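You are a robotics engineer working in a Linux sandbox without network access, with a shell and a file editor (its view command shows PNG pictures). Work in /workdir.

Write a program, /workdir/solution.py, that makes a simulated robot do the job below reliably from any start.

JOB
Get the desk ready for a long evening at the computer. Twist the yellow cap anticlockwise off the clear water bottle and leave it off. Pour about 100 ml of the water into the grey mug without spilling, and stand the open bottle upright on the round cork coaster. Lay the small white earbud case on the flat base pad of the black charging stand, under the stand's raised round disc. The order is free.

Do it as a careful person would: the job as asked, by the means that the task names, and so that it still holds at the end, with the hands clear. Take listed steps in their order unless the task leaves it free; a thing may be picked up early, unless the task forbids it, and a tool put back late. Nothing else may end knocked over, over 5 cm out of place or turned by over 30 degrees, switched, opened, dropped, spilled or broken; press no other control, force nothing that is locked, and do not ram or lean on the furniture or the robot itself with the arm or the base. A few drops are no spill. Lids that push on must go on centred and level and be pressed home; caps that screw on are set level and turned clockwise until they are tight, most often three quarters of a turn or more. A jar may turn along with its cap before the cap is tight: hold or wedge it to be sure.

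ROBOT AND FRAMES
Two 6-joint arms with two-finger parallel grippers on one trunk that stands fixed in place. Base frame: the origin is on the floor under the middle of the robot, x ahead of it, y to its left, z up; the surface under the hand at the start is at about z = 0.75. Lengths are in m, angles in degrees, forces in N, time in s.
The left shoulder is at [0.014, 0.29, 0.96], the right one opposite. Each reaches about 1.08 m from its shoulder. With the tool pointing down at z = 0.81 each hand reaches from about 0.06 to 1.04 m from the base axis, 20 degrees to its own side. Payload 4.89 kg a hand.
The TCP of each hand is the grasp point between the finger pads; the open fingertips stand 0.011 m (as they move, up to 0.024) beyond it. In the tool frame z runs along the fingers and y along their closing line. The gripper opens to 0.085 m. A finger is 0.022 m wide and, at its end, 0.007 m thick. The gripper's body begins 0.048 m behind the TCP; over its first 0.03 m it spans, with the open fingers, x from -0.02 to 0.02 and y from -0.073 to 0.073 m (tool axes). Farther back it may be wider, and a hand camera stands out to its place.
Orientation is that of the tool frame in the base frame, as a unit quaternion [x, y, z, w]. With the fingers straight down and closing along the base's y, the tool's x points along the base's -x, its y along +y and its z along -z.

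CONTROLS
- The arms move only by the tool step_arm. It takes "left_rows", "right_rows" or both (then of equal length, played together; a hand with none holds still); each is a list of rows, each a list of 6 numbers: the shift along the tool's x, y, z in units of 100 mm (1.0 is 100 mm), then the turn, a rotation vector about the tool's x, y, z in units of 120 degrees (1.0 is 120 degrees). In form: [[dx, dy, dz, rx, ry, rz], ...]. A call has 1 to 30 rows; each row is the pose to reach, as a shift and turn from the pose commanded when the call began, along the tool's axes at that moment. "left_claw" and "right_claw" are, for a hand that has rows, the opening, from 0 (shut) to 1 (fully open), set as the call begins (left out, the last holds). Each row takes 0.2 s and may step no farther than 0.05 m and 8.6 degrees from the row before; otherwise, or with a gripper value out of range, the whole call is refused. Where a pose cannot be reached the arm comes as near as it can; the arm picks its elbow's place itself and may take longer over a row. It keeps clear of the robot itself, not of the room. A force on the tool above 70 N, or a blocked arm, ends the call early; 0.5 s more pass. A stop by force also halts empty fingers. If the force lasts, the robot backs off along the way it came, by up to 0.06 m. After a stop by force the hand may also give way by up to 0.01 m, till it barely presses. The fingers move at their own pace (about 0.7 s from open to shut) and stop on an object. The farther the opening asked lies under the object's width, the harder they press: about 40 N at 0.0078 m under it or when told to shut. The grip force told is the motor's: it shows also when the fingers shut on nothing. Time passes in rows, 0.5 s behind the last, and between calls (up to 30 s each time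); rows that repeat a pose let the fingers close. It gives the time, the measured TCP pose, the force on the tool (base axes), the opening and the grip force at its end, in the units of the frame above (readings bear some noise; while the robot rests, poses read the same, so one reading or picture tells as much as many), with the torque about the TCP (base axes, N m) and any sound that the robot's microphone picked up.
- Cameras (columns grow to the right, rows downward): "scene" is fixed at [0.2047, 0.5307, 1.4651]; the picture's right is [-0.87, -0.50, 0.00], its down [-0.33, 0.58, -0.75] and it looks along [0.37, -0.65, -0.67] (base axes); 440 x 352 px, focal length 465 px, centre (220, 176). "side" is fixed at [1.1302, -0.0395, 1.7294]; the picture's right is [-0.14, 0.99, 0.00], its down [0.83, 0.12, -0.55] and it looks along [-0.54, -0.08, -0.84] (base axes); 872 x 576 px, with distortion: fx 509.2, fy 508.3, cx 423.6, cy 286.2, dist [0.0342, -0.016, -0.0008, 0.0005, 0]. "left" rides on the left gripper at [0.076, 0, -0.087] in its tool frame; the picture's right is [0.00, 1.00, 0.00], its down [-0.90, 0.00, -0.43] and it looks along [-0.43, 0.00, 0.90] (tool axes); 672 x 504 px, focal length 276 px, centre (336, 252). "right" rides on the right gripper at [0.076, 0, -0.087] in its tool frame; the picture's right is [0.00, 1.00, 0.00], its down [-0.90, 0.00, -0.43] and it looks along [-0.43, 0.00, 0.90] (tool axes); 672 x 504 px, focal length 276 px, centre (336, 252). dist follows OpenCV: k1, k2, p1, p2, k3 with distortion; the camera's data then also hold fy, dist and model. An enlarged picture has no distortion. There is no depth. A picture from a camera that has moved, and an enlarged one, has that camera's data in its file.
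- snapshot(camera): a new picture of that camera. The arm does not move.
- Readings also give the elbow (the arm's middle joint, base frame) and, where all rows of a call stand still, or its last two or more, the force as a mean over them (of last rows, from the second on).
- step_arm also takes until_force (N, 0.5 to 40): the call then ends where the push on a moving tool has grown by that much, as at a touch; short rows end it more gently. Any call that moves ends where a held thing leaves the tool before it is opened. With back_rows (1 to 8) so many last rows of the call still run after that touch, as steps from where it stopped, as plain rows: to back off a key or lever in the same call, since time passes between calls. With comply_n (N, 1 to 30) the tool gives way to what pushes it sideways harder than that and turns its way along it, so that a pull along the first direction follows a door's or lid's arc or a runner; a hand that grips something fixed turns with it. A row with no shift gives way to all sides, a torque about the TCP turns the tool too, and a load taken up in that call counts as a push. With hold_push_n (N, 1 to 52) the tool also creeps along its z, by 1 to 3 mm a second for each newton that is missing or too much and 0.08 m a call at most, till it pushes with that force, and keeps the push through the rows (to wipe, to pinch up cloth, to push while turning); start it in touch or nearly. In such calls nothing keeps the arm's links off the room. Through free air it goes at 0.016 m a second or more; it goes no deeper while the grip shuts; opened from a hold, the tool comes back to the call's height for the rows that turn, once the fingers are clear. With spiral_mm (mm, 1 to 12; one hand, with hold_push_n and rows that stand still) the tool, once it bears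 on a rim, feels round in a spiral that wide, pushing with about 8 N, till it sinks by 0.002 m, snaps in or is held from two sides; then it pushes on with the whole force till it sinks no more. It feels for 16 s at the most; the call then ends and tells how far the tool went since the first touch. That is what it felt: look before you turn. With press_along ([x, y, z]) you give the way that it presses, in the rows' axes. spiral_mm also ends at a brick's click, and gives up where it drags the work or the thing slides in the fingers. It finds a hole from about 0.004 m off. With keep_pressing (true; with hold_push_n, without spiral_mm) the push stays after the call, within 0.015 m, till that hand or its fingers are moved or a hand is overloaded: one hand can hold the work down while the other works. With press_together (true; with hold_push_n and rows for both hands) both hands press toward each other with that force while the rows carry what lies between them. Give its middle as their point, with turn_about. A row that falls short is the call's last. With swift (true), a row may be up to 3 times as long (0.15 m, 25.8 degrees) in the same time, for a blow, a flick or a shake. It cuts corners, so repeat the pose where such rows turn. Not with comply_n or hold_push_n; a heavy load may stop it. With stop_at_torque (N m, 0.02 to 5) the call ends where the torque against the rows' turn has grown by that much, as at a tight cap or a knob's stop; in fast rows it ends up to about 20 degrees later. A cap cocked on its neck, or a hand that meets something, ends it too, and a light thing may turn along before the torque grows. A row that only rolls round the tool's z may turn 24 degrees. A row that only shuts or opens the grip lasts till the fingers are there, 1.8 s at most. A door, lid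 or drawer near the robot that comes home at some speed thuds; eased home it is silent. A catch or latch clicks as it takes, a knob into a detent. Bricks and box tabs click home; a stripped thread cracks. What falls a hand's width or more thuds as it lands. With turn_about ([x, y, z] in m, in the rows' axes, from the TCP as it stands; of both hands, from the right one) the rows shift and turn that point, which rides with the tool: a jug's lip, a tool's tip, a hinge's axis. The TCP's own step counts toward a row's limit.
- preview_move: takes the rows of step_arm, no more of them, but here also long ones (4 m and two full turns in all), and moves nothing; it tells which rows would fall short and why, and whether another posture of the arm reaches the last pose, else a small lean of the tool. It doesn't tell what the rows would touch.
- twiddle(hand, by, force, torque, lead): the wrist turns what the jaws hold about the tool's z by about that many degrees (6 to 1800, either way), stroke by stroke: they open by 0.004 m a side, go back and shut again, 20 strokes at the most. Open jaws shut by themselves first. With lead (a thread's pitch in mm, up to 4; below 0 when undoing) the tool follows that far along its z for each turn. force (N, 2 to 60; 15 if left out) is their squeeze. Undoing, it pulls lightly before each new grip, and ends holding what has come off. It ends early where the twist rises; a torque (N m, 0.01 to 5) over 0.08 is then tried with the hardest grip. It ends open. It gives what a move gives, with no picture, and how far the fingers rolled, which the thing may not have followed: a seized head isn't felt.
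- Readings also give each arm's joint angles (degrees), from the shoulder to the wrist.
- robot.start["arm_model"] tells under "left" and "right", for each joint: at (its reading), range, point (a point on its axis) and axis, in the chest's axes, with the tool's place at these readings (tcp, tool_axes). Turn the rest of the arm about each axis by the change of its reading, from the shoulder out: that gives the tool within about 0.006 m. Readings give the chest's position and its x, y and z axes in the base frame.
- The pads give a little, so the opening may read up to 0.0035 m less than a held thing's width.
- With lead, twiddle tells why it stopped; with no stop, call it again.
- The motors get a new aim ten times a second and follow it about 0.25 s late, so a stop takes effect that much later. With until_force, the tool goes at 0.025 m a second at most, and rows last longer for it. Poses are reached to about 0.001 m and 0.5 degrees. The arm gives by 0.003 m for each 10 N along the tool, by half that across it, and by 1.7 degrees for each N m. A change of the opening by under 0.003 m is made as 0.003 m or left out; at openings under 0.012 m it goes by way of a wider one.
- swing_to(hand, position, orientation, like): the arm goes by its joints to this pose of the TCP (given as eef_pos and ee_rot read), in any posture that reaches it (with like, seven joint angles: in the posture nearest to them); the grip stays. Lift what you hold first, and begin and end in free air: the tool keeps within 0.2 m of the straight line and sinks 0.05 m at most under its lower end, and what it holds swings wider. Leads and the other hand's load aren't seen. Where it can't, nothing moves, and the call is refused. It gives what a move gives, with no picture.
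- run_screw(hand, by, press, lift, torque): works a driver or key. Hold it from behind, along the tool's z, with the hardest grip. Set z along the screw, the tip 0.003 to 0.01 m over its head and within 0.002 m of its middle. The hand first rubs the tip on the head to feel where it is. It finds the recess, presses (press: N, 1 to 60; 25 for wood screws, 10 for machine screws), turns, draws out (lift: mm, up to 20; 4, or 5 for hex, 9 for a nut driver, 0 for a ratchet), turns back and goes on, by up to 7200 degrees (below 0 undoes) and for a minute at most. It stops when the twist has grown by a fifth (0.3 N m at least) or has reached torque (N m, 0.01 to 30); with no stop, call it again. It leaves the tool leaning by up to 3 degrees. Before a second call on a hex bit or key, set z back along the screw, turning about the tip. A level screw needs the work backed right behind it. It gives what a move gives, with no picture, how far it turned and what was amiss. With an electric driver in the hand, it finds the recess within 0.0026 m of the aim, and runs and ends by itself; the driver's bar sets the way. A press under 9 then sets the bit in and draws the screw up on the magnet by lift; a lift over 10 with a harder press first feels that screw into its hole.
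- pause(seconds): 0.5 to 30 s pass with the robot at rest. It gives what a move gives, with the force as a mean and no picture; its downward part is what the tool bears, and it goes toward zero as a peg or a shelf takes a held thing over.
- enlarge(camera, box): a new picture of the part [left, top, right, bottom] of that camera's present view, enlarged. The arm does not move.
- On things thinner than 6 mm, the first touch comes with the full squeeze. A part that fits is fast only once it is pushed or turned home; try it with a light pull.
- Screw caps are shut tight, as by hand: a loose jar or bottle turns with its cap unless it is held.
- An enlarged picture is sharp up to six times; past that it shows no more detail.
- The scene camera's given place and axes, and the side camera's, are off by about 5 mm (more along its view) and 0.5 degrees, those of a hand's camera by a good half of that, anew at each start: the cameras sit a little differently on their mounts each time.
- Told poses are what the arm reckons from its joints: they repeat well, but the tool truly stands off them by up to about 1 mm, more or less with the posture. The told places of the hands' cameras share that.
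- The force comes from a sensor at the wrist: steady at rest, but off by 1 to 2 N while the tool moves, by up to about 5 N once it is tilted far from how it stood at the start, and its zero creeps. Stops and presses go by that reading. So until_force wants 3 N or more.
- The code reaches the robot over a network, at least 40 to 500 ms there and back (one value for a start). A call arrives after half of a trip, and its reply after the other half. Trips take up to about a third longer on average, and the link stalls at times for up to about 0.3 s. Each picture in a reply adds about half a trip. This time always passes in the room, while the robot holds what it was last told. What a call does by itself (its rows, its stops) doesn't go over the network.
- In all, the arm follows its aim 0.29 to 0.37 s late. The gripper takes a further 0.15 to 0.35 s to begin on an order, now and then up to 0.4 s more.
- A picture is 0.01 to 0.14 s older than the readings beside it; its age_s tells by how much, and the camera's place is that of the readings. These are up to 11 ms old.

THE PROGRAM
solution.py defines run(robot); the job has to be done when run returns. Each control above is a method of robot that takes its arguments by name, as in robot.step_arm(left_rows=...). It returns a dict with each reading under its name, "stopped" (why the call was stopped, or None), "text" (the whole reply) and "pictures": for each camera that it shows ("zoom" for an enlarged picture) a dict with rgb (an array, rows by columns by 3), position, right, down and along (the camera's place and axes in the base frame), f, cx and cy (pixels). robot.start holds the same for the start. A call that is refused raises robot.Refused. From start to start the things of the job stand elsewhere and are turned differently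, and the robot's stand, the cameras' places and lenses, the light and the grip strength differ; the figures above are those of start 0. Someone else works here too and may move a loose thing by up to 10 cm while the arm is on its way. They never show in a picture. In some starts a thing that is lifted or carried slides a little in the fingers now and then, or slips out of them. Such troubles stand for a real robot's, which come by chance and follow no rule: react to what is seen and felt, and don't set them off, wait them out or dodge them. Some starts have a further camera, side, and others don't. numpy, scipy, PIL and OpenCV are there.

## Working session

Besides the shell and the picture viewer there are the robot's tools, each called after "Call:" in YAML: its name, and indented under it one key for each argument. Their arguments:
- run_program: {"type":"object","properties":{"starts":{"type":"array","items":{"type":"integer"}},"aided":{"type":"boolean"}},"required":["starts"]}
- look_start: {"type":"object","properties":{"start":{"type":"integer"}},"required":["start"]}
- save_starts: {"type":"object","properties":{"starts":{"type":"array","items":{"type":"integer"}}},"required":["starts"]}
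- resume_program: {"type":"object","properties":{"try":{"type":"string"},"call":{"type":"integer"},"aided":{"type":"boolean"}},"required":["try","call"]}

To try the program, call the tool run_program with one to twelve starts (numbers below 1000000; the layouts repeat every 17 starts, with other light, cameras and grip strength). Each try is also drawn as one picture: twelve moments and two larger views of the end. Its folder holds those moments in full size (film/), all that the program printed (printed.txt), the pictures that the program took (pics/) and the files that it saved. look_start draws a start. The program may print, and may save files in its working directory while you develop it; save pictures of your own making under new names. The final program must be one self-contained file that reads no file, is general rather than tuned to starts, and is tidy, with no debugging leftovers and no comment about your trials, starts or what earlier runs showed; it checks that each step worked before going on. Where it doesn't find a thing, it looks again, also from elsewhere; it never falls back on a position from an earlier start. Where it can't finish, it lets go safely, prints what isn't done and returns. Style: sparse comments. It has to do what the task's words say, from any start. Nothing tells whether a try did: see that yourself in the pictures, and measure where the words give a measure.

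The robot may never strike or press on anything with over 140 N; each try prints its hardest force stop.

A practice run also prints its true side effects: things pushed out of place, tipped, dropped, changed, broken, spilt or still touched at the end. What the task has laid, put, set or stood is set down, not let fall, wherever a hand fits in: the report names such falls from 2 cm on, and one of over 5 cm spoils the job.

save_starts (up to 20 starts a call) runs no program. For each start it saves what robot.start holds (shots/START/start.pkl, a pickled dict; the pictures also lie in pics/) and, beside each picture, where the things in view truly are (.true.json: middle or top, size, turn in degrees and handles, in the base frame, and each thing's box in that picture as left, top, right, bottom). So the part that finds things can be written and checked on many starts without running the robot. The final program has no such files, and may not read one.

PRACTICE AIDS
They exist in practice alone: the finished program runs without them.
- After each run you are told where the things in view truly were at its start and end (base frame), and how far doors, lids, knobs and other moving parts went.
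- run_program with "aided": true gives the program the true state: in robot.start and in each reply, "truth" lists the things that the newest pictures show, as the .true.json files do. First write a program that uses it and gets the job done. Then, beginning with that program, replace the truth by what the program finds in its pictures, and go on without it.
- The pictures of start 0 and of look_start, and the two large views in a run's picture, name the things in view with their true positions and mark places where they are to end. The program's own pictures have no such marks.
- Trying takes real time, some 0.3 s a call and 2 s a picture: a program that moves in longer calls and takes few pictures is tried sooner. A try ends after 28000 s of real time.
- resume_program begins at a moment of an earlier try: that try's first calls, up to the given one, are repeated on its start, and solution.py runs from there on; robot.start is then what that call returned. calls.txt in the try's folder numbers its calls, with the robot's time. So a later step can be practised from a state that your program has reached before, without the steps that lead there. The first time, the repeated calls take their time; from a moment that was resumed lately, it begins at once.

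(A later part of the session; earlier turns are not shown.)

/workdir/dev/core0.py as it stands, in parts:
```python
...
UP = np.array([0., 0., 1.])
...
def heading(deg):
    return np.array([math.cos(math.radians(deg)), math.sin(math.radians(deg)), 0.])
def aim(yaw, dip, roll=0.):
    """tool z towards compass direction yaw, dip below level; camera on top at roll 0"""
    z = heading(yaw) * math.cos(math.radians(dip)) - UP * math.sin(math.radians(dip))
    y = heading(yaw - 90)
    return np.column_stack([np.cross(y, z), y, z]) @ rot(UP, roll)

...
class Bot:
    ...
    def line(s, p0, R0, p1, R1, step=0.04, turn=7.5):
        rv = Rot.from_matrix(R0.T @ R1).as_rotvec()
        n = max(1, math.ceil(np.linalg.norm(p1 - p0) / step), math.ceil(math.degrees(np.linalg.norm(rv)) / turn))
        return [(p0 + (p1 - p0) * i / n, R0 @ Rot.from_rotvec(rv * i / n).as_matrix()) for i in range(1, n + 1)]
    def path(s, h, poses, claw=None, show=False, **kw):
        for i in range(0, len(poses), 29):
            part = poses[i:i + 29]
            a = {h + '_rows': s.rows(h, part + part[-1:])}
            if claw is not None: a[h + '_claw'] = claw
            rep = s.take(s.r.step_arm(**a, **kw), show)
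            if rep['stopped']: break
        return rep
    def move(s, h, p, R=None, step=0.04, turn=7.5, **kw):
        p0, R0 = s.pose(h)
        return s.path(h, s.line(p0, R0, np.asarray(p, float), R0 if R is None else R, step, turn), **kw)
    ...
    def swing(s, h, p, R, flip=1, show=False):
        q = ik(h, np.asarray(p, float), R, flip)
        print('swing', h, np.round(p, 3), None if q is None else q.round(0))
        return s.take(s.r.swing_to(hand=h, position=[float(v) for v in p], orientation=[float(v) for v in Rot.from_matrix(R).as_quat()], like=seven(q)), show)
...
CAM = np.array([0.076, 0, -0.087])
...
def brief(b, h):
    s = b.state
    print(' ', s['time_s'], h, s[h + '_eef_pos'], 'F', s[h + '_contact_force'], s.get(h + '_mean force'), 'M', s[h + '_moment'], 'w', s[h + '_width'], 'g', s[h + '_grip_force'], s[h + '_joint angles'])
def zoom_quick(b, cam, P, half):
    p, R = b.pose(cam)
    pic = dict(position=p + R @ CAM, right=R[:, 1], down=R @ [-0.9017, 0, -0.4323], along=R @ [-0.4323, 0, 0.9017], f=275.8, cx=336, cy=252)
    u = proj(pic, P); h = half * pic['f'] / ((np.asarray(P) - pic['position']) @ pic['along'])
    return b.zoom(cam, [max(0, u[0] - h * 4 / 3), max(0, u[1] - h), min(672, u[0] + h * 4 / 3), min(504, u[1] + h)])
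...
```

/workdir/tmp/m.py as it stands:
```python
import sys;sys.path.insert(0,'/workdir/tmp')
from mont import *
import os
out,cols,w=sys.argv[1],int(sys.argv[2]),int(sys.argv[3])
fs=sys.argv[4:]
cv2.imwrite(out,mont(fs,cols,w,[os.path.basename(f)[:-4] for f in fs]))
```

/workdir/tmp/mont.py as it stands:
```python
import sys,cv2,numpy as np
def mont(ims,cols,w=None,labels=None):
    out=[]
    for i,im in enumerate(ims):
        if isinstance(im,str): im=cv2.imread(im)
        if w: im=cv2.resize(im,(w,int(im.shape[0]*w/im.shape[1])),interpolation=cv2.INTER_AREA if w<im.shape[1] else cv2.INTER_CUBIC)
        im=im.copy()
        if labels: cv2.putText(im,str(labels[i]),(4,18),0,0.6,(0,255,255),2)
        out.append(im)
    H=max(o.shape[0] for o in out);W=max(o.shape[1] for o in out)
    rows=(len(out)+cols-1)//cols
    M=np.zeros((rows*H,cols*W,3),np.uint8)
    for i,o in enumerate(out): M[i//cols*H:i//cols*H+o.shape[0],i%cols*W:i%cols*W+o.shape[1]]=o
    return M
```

View /workdir/tmp/a.png

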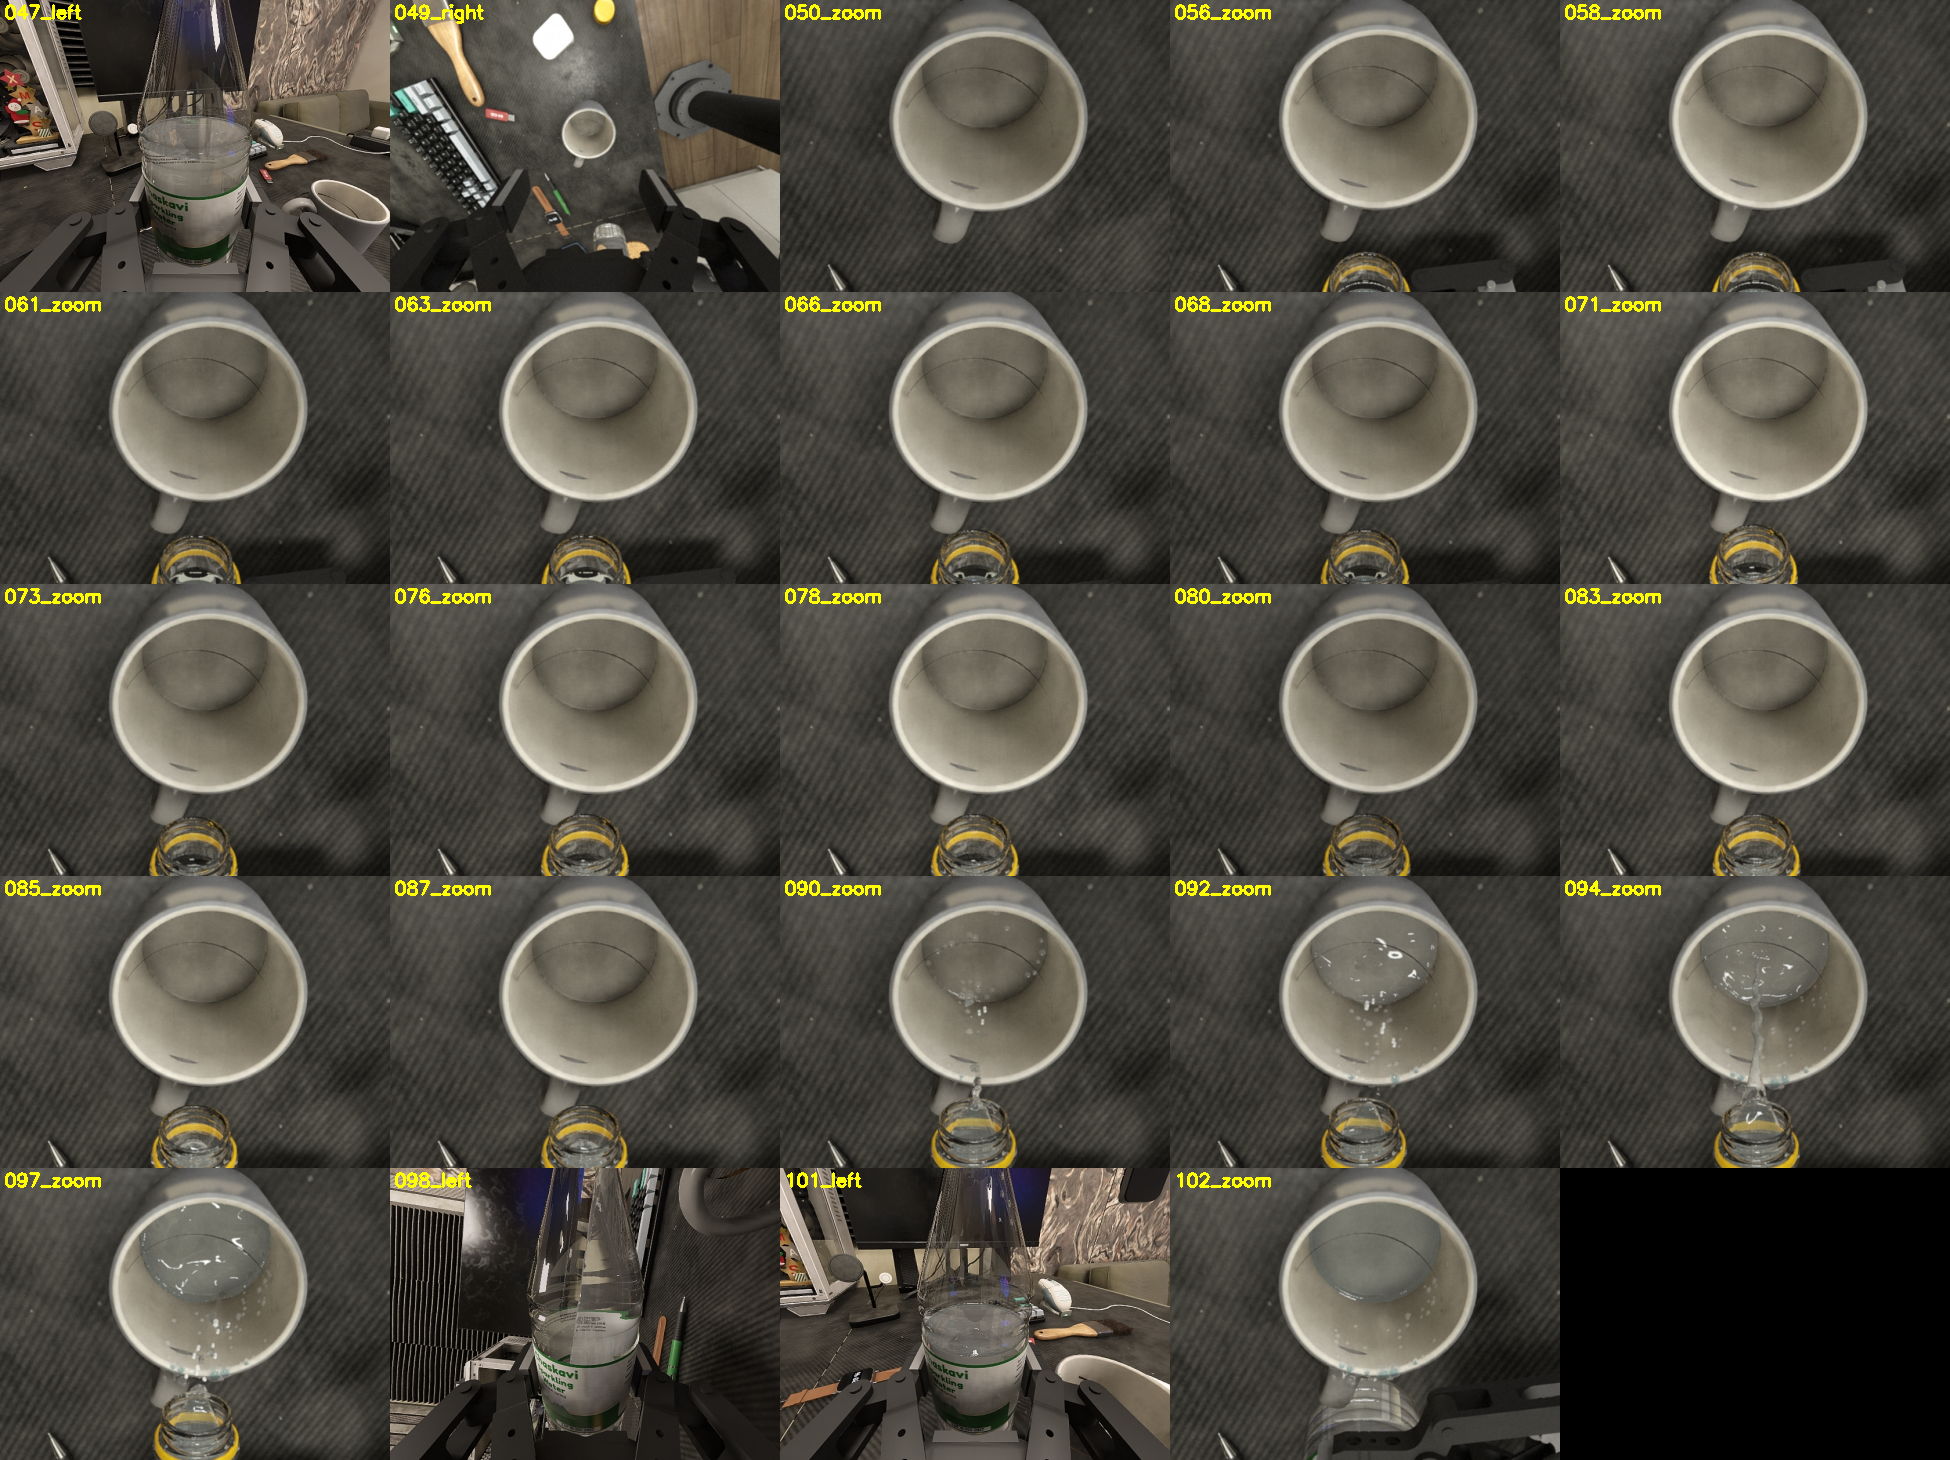

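```bash
cd /workdir/dev && cat > e4.py <<'E'
def run(robot):
    b = Bot(robot)
    R = aim(-60, -25.6)
    eye = np.array([0.40, 0.20, 1.22])
    b.swing('left', eye - R @ CAM, R, -1)
    P = eye + 0.42 * heading(-60)
    for roll, claw in ((30, 1), (120, 1), (120, 0.68), (120, 0.37), (120, 0)):
        b.move('right', P - [0, 0, 0.09], aim(roll, 90, 180), claw=claw)
        b.claw('right', claw); brief(b, 'right'); print(b.state['right_ee_rot'])
        zoom_quick(b, 'left', P, 0.14)
    b.claw('right', 1)
    b.move('right', [0.55, -0.35, 1.15], aim(0, 90, 180))
    B = np.array([0.634, -0.092, 0.86])
    R = aim(-30, 0)
    b.move('left', B - 0.2 * R[:, 2] - [0, 0, 0.03], R)
    zoom_quick(b, 'left', B, 0.12)
    zoom_quick(b, 'left', B + [0, 0, 0.06], 0.06)
    M = np.array([0.601, -0.308, 0.80])
    R = aim(-65, 0)
    b.move('left', M - 0.2 * R[:, 2] + [0, 0, 0.03], R)
    zoom_quick(b, 'left', M, 0.07)
    b.move('left', [0.45, 0.1, 1.1], aim(-30, 0))
    M = np.array([0.601, -0.308, 0.845])
    for dx in (0.0, 0.13):
        R = aim(0, 90, 180); eye = M + [-dx, 0, 0.22]
        b.move('right', eye - R @ CAM, R)
        zoom_quick(b, 'right', M - [0, 0, 0.02], 0.065)
    C = np.array([0.608, -0.451, 0.765])
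    R = aim(18, 90, 180); eye = C + [0, 0, 0.25]
    b.move('right', eye - R @ CAM, R)
    zoom_quick(b, 'right', C, 0.05)
    R = aim(-72, 70, 180); eye = C + [0, 0, 0.2] - 0.2 * heading(-72)
    b.move('right', eye - R @ CAM+[0,0,0.05], R)
    zoom_quick(b, 'right', C, 0.05)
E
cat core0.py e4.py > ../solution.py
```

```text
(no output)
```

Call:
run_program:
  starts: [1]
  aided: true

```text
start 1: the program crashed; ended at 0 s after 1 calls; force stops 0; side effects: none; picture: runs/005_start1/film.png
truly, at the start (base frame, m): water bottle middle [0.634, -0.092, 0.856], turned -153.0 degrees; mug middle [0.612, -0.293, 0.797], turned 54.0 degrees; coaster top [0.611, 0.133, 0.756], turned -152.0 degrees; earbud case middle [0.608, -0.451, 0.758], turned 18.0 degrees; charging stand base pad top [0.997, -0.074, 0.767], turned -79.0 degrees; lid middle [0.634, -0.092, 0.96], turned -153.0 degrees; earbud case lid middle [0.608, -0.451, 0.771], turned to -0.0 degrees (shut 0.0, open 105.0); coaster middle [0.611, 0.133, 0.753], turned -152.0 degrees; blue phone middle [0.772, 0.105, 0.754], turned 11.0 degrees; red usb stick middle [0.765, -0.376, 0.754], turned 45.0 degrees; buckle watch strap middle [0.773, -0.032, 0.752], turned to 0.9 degrees (shut -20.0, open 75.0)
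truly, at the end (base frame, m): water bottle middle [0.634, -0.092, 0.856], turned -153.0 degrees; mug middle [0.612, -0.293, 0.797], turned 54.0 degrees; coaster top [0.611, 0.133, 0.756], turned -152.0 degrees; earbud case middle [0.608, -0.451, 0.758], turned 18.0 degrees; charging stand base pad top [0.997, -0.074, 0.767], turned -79.0 degrees; lid middle [0.634, -0.092, 0.96], turned -153.0 degrees; coaster middle [0.611, 0.133, 0.753], turned -152.0 degrees; earbud case lid middle [0.608, -0.451, 0.771], turned to -0.0 degrees (shut 0.0, open 105.0); blue phone middle [0.772, 0.105, 0.754], turned 11.0 degrees; red usb stick middle [0.765, -0.376, 0.754], turned 45.0 degrees; buckle watch strap middle [0.773, -0.032, 0.752], turned to 0.9 degrees (shut -20.0, open 75.0)
truly, parts that move: earbud case lid turns from 0 (shut) to 105 (open) degrees: -0 at the start, -0 to -0 on the way, -0 at the end; buckle watch strap turns from -20 (shut) to 75 (open) degrees: 0.9 at the start, 0.9 to 0.9 on the way, 0.9 at the end
swing left [0.456 0.104 1.189] [ -1. -16. 139.  78. -38.  38.]
Traceback (most recent call last):
  File "solution.py", line 148, in run
    b.swing('left', eye - R @ CAM, R, -1)
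    ~~~~~~~^^^^^^^^^^^^^^^^^^^^^^^^^^^^^^
  File "solution.py", line 102, in swing
    return s.take(s.r.swing_to(hand=h, position=[float(v) for v in p], orientation=[float(v) for v in Rot.from_matrix(R).as_quat()], like=seven(q)), show)
                  ~~~~~~~~~~~~^^^^^^^^^^^^^^^^^^^^^^^^^^^^^^^^^^^^^^^^^^^^^^^^^^^^^^^^^^^^^^^^^^^^^^^^^^^^^^^^^^^^^^^^^^^^^^^^^^^^^^^^^^^^^^^^^^^^^
Refused: it found no way there; nothing moved
```

```bash
cd /workdir/dev && python3 - <<'E'
s=open('e4.py').read()
s=s.replace("""    R = aim(-60, -25.6)
    eye = np.array([0.40, 0.20, 1.22])
    b.swing('left', eye - R @ CAM, R, -1)
""","""    R = aim(-60, -25.6)
    eye = np.array([0.42, 0.12, 1.15])
    b.swing('left', [0.547,-0.0,1.085], aim(-30,0), -1)
    b.move('left', eye - R @ CAM, R); brief(b,'left')
""").replace("0.42 * heading(-60)","0.45 * heading(-60)")
open('e4.py','w').write(s)
E
cat core0.py e4.py > ../solution.py
```

```text
(no output)
```

Call:
run_program:
  starts: [1]
  aided: true

```text
start 1: the program ran to its end; ended at 47 s after 33 calls; force stops 0; side effects: none; picture: runs/006_start1/film.png
truly, at the start (base frame, m): water bottle middle [0.634, -0.092, 0.856], turned -153.0 degrees; mug middle [0.612, -0.293, 0.797], turned 54.0 degrees; coaster top [0.611, 0.133, 0.756], turned -152.0 degrees; earbud case middle [0.608, -0.451, 0.758], turned 18.0 degrees; charging stand base pad top [0.997, -0.074, 0.767], turned -79.0 degrees; lid middle [0.634, -0.092, 0.96], turned -153.0 degrees; earbud case lid middle [0.608, -0.451, 0.771], turned to -0.0 degrees (shut 0.0, open 105.0); coaster middle [0.611, 0.133, 0.753], turned -152.0 degrees; blue phone middle [0.772, 0.105, 0.754], turned 11.0 degrees; red usb stick middle [0.765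, -0.376, 0.754], turned 45.0 degrees; buckle watch strap middle [0.773, -0.032, 0.752], turned to 0.9 degrees (shut -20.0, open 75.0)
truly, at the end (base frame, m): water bottle middle [0.634, -0.092, 0.856], turned -153.0 degrees; mug middle [0.612, -0.293, 0.797], turned 54.0 degrees; coaster top [0.611, 0.133, 0.756], turned -152.0 degrees; earbud case middle [0.608, -0.451, 0.758], turned 18.0 degrees; charging stand base pad top [0.997, -0.074, 0.767], turned -79.0 degrees; earbud case lid middle [0.608, -0.451, 0.771], turned to -0.0 degrees (shut 0.0, open 105.0); lid middle [0.634, -0.092, 0.96], turned -153.0 degrees; red usb stick middle [0.765, -0.376, 0.754], turned 45.0 degrees; paint brush middle [0.767, -0.515, 0.758], turned -99.0 degrees; second alt key middle [0.851, -0.388, 0.776], slid to -0.0 (shut 0.0, open 0.004); pen middle [0.733, -0.15, 0.755], turned -88.0 degrees; function key middle [0.85, -0.412, 0.776], slid to -0.0 (shut 0.0, open 0.004); space bar middle [0.854, -0.317, 0.776], slid to -0.0 (shut 0.0, open 0.004); menu key middle [0.849, -0.436, 0.776], slid to -0.0 (shut 0.0, open 0.004); second control key middle [0.848, -0.459, 0.776], slid to -0.0 (shut 0.0, open 0.004); comma key middle [0.87, -0.372, 0.776], slid to -0.0 (shut 0.0, open 0.004)
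truly, parts that move: earbud case lid turns from 0 (shut) to 105 (open) degrees: -0 at the start, -0 to -0 on the way, -0 at the end; buckle watch strap turns from -20 (shut) to 75 (open) degrees: 0.9 at the start, 0.9 to 0.9 on the way, 0.9 at the end; long watch strap turns from -20 (shut) to 75 (open) degrees: 0.8 at the start, 0.8 to 0.8 on the way, 0.8 at the end; alt key slides from 0 (shut) to 4 (open) mm: -0 at the start, -0 to -0 on the way, -0 at the end; space bar slides from 0 (shut) to 4 (open) mm: -0 at the start, -0 to -0 on the way, -0 at the end; system key slides from 0 (shut) to 4 (open) mm: -0 at the start, -0 to -0 on the way, -0 at the end; control key slides from 0 (shut) to 4 (open) mm: -0 at the start, -0 to -0 on the way, -0 at the end; letter c key slides from 0 (shut) to 4 (open) mm: -0 at the start, -0 to -0 on the way, -0 at the end
swing left [ 0.547 -0.     1.085] [ 28.   6. 114.  30. -88.   0.]
  6.6 left [0.4753, 0.0232, 1.1192] F [2.8, 5.3, -3.2] None M [0.02, -0.31, -0.68] w 0.085 g 0.0 [12.9, 2.6, 0.0, 134.3, 81.7, -48.6, 24.7]
  9.5 right [0.6449, -0.2699, 1.0592] F [0.0, -0.2, 0.1] [-0.11, -0.21, 0.05] M [0.04, 0.0, 0.0] w 0.085 g 0.1 [1.5, 14.2, 0.0, 86.1, 100.1, 89.9, -28.4]
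[-0.258, 0.966, 0.001, -0.001]
  14.2 right [0.6451, -0.2696, 1.0605] F [-0.1, -0.1, -0.4] [-0.18, 0.05, -0.25] M [0.02, -0.01, 0.01] w 0.085 g 0.1 [1.6, 14.1, 0.0, 86.2, 100.3, 90.1, -118.6]
[0.867, -0.498, 0.001, 0.0]
  17.2 right [0.6451, -0.2696, 1.0605] F [-0.2, 0.3, 0.0] [-0.03, 0.1, -0.17] M [-0.03, -0.03, 0.01] w 0.0585 g 0.0 [1.6, 14.1, 0.0, 86.2, 100.3, 90.1, -118.1]
[0.865, -0.502, 0.001, 0.0]
  20.2 right [0.6452, -0.2699, 1.0594] F [0.0, 0.2, 0.2] [-0.13, 0.12, 0.17] M [-0.02, 0.0, 0.01] w 0.0312 g 0.0 [1.6, 14.1, 0.0, 86.3, 100.5, 90.1, -118.6]
[0.867, -0.498, 0.001, 0.0]
  23.1 right [0.6444, -0.2696, 1.06] F [0.0, 0.3, -0.3] [-0.02, 0.09, -0.25] M [-0.04, 0.01, 0.01] w 0.0 g 32.4 [1.6, 14.1, 0.0, 86.1, 100.0, 90.0, -118.2]
[0.865, -0.502, -0.002, 0.001]
```

```bash
cd /workdir; R=runs/006_start1; cat $R/printed.txt; python3 tmp/m.py tmp/a.png 3 660 $(ls $R/pics/*.png | grep -v -E "000_|side|scene")
```

```text
swing left [ 0.547 -0.     1.085] [ 28.   6. 114.  30. -88.   0.]
  6.6 left [0.4753, 0.0232, 1.1192] F [2.8, 5.3, -3.2] None M [0.02, -0.31, -0.68] w 0.085 g 0.0 [12.9, 2.6, 0.0, 134.3, 81.7, -48.6, 24.7]
  9.5 right [0.6449, -0.2699, 1.0592] F [0.0, -0.2, 0.1] [-0.11, -0.21, 0.05] M [0.04, 0.0, 0.0] w 0.085 g 0.1 [1.5, 14.2, 0.0, 86.1, 100.1, 89.9, -28.4]
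[-0.258, 0.966, 0.001, -0.001]
  14.2 right [0.6451, -0.2696, 1.0605] F [-0.1, -0.1, -0.4] [-0.18, 0.05, -0.25] M [0.02, -0.01, 0.01] w 0.085 g 0.1 [1.6, 14.1, 0.0, 86.2, 100.3, 90.1, -118.6]
[0.867, -0.498, 0.001, 0.0]
  17.2 right [0.6451, -0.2696, 1.0605] F [-0.2, 0.3, 0.0] [-0.03, 0.1, -0.17] M [-0.03, -0.03, 0.01] w 0.0585 g 0.0 [1.6, 14.1, 0.0, 86.2, 100.3, 90.1, -118.1]
[0.865, -0.502, 0.001, 0.0]
  20.2 right [0.6452, -0.2699, 1.0594] F [0.0, 0.2, 0.2] [-0.13, 0.12, 0.17] M [-0.02, 0.0, 0.01] w 0.0312 g 0.0 [1.6, 14.1, 0.0, 86.3, 100.5, 90.1, -118.6]
[0.867, -0.498, 0.001, 0.0]
  23.1 right [0.6444, -0.2696, 1.06] F [0.0, 0.3, -0.3] [-0.02, 0.09, -0.25] M [-0.04, 0.01, 0.01] w 0.0 g 32.4 [1.6, 14.1, 0.0, 86.1, 100.0, 90.0, -118.2]
[0.865, -0.502, -0.002, 0.001]
```

View /workdir/tmp/a.png

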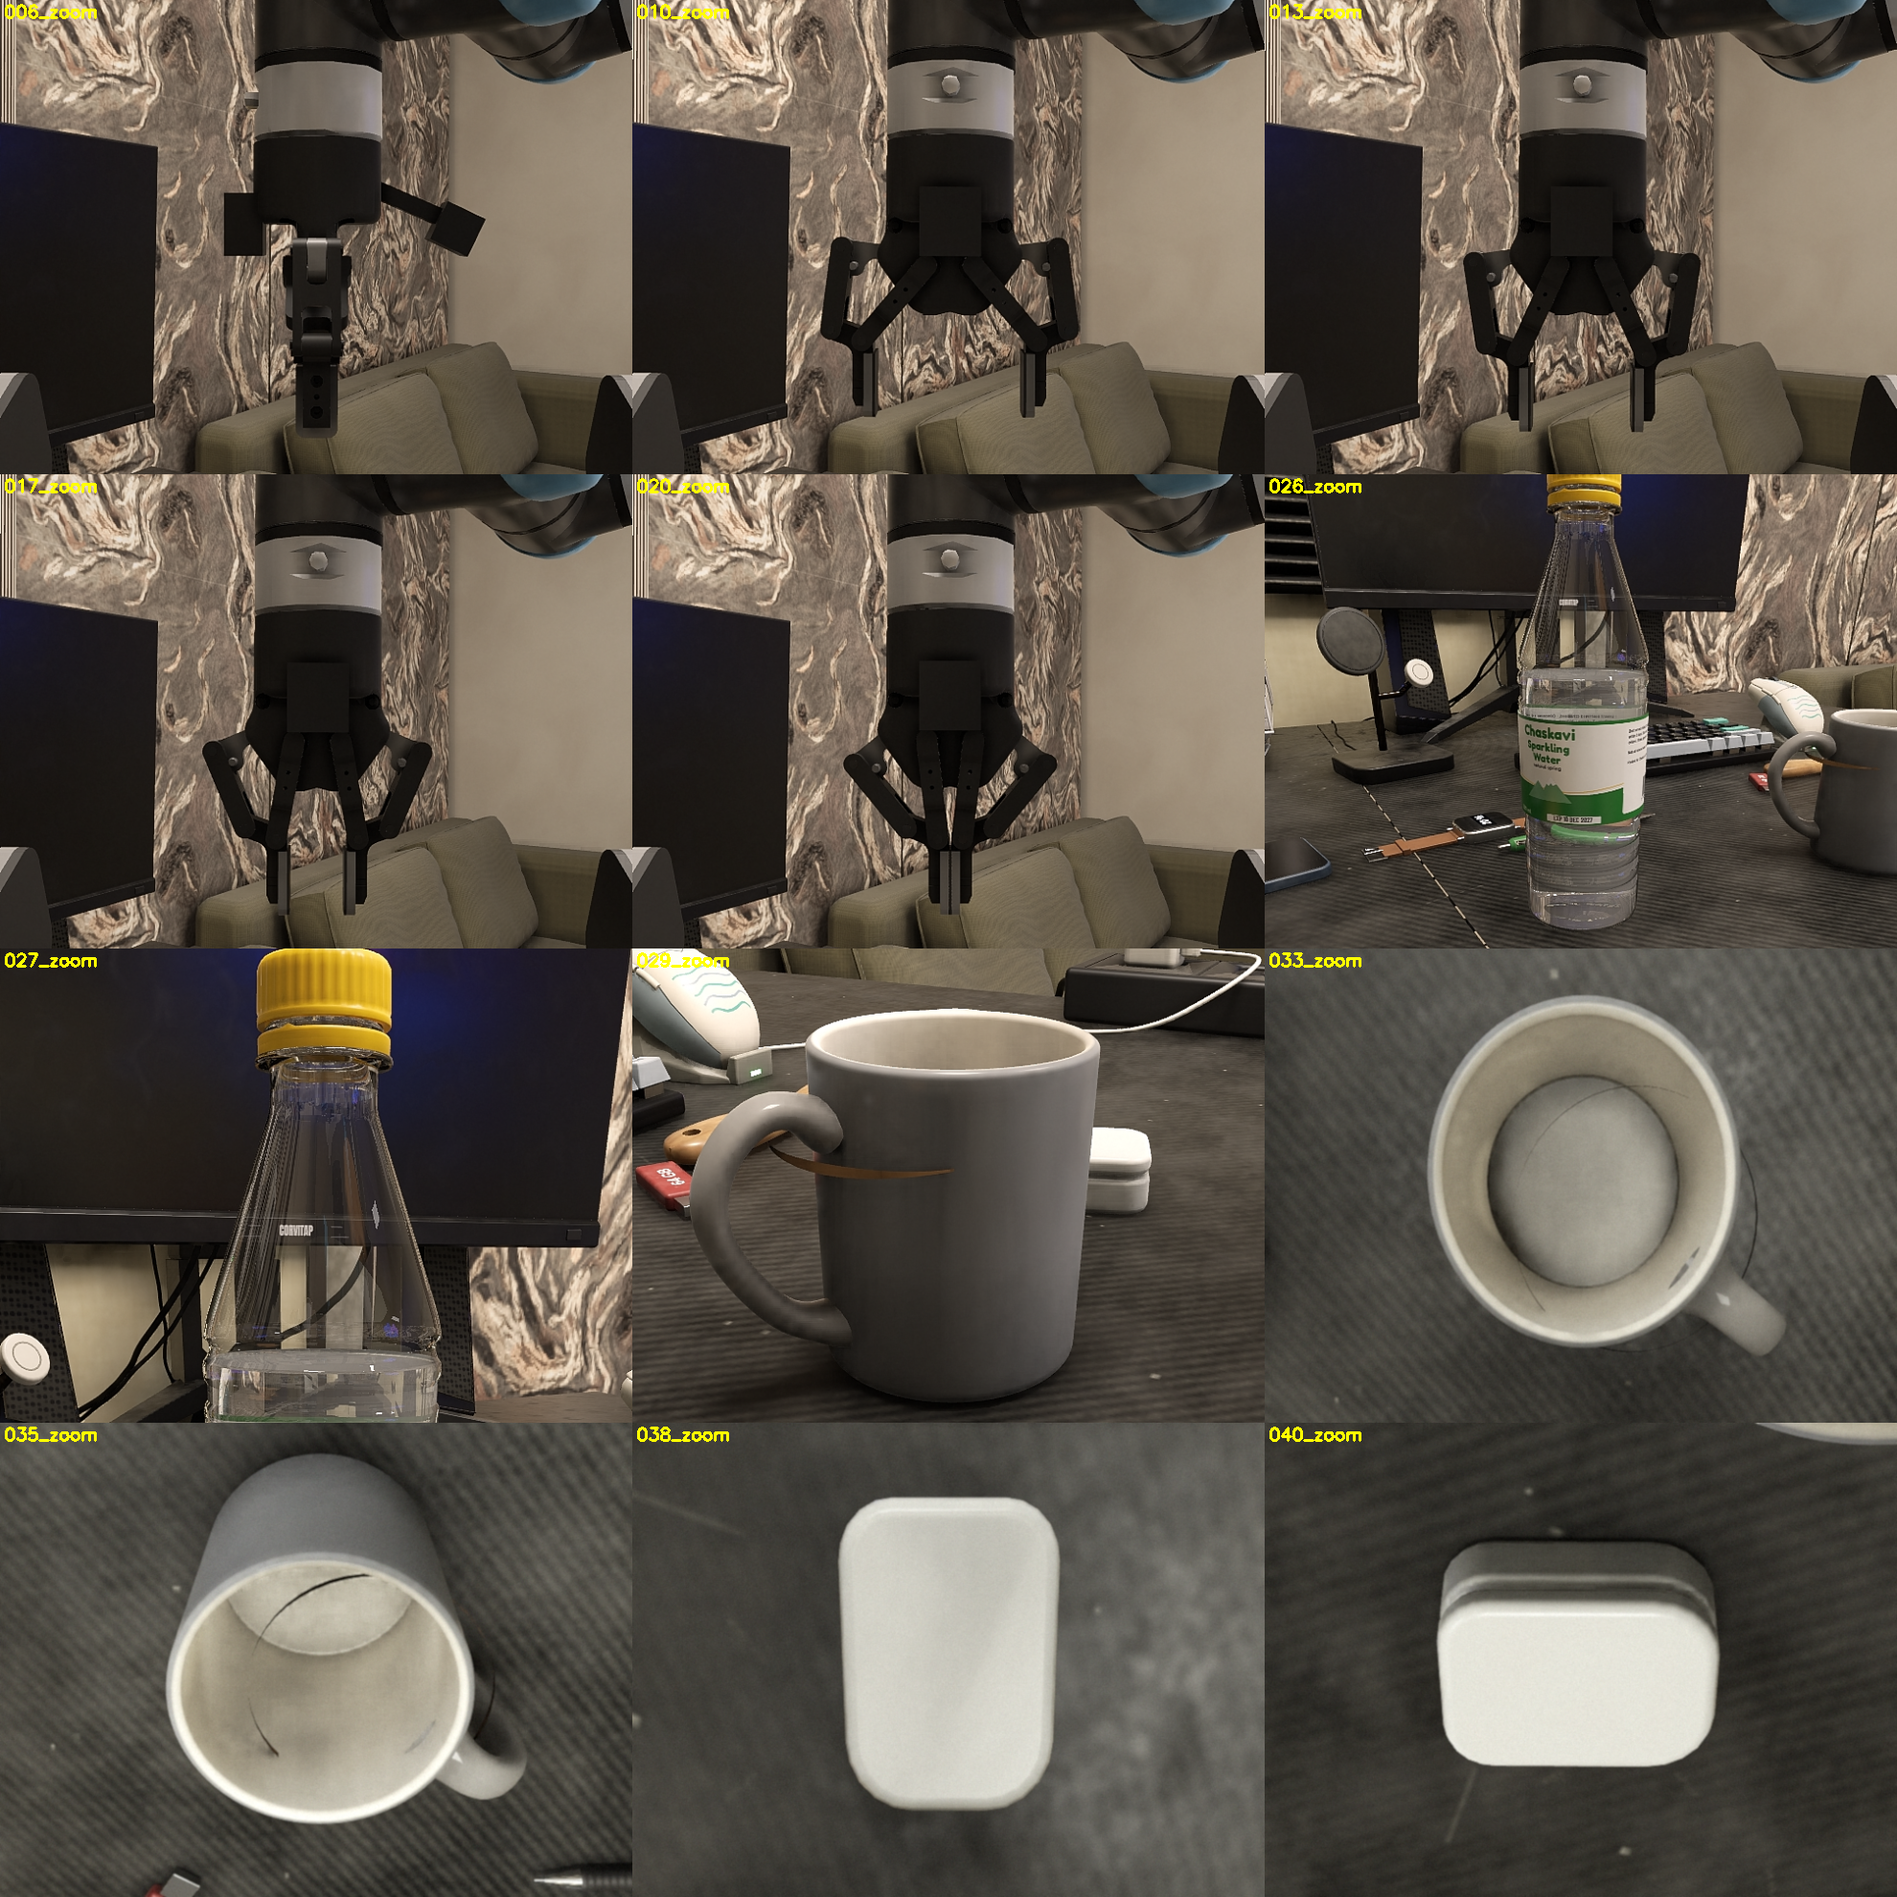

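```bash
cd /workdir; cat > tmp/u.py <<'E'
import sys; sys.path.insert(0,'/workdir/dev'); sys.path.insert(0,'/workdir/tmp')
from mont import mont
import json,cv2,numpy as np,glob,pickle,os,math
def load(f):
    f=f[:-4] if f.endswith('.png') else f
    d=json.load(open(f+'.json')); d={k:(np.array(v,float) if isinstance(v,list) else v) for k,v in d.items()}
    d['rgb']=cv2.imread(f+'.png')[:,:,::-1].copy(); return d
def ray(p,u):
    d=p['along']+p['right']*(u[0]-p['cx'])/p['f']+p['down']*(u[1]-p['cy'])/p['f']; return d/np.linalg.norm(d)
def tri(obs):
    A=np.zeros((3,3));b=np.zeros(3)
    for p,u in obs:
        d=ray(p,u);M=np.eye(3)-np.outer(d,d);A+=M;b+=M@p['position']
    return np.linalg.solve(A,b)
def pj(pic,P):
    d=np.asarray(P,float)-pic['position'];z=d@pic['along']
    return np.stack([pic['cx']+pic['f']*(d@pic['right'])/z,pic['cy']+pic['f']*(d@pic['down'])/z],-1)
def plane(p,o,a,b,n,res):
    g=(np.arange(n)-n/2)*res
    P=np.asarray(o)+g[None,:,None]*np.asarray(a)+g[:,None,None]*np.asarray(b)
    u=pj(p,P).astype(np.float32)-0.5
    return cv2.remap(p['rgb'],u[...,0],u[...,1],cv2.INTER_LINEAR)[:,:,::-1].copy()
def grid(im,res,step=0.01):
    n=im.shape[0];o=im.copy()
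    for k in range(-30,31):
        x=int(round(n/2+k*step/res)); c=(0,255,255) if k%5==0 else (0,255,0)
        cv2.line(o,(x,0),(x,n),c,1);cv2.line(o,(0,x),(n,x),c,1)
    return cv2.addWeighted(im,0.75,o,0.25,0)
E
python3 - <<'E'
import sys; sys.path.insert(0,'/workdir/tmp')
from u import *
from core0 import heading,UP
R='runs/002_start1/pics/'
P={k:load(R+k+'_zoom') for k in ('004','008','011','015','018')}
s=672/660
def T(d): return tri([(P[k],np.array(v)*s) for k,v in d.items()])
pad=np.array([0.997,-0.074,0.767]);A=np.array([heading(11),heading(101),UP])
puck=T({'004':(242,281),'008':(243,287),'011':(268,270),'015':(248,306),'018':(243,294)})
disc=T({'004':(413,325),'008':(417,358),'011':(415,371),'015':(386,292),'018':(392,285)})
oval=T({'004':(340,126),'008':(344,114),'015':(320,132),'018':(333,142)})
stem=T({'004':(341,180),'008':(337,157),'011':(311,154),'015':(359,182),'018':(358,201)})
for n,v in (('puck',puck),('disc',disc),('oval',oval),('stem',stem)): print(n,v.round(4),(A@(v-pad)).round(4))
ims=[grid(plane(P[k],pad,-A[1],-A[0],600,0.00025),0.00025) for k in ('004','018')]
R='runs/006_start1/pics/'
ims.append(grid(plane(load(R+'026_zoom'),[0.634,-0.092,0.85],heading(-120),-UP,600,0.0004),0.0004))
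ims.append(grid(plane(load(R+'027_zoom'),[0.634,-0.092,0.91],heading(-120),-UP,600,0.0002),0.0002))
ims.append(grid(plane(load(R+'033_zoom'),[0.601,-0.308,0.845],[0,1,0],[1,0,0],600,0.0002),0.0002))
ims.append(grid(plane(load(R+'033_zoom'),[0.601,-0.308,0.756],[0,1,0],[1,0,0],600,0.0002),0.0002))
ims.append(grid(plane(load(R+'035_zoom'),[0.601,-0.308,0.845],[0,1,0],[1,0,0],600,0.0002),0.0002))
ims.append(grid(plane(load(R+'035_zoom'),[0.601,-0.308,0.756],[0,1,0],[1,0,0],600,0.0002),0.0002))
ims.append(grid(plane(load(R+'040_zoom'),[0.608,-0.451,0.775],heading(18),heading(-72),600,0.0002),0.0002))
cv2.imwrite('tmp/a.png',mont(ims,3))
E
```

```text
puck [ 1.0177 -0.1123  0.8496] [ 0.0131 -0.0415  0.0826]
disc [ 0.9954 -0.045   0.8803] [0.004  0.0288 0.1133]
oval [ 0.9978 -0.0736  0.7673] [0.0009 0.0003 0.0003]
stem [ 1.0356 -0.0663  0.7656] [ 0.0394  0.0002 -0.0014]
```

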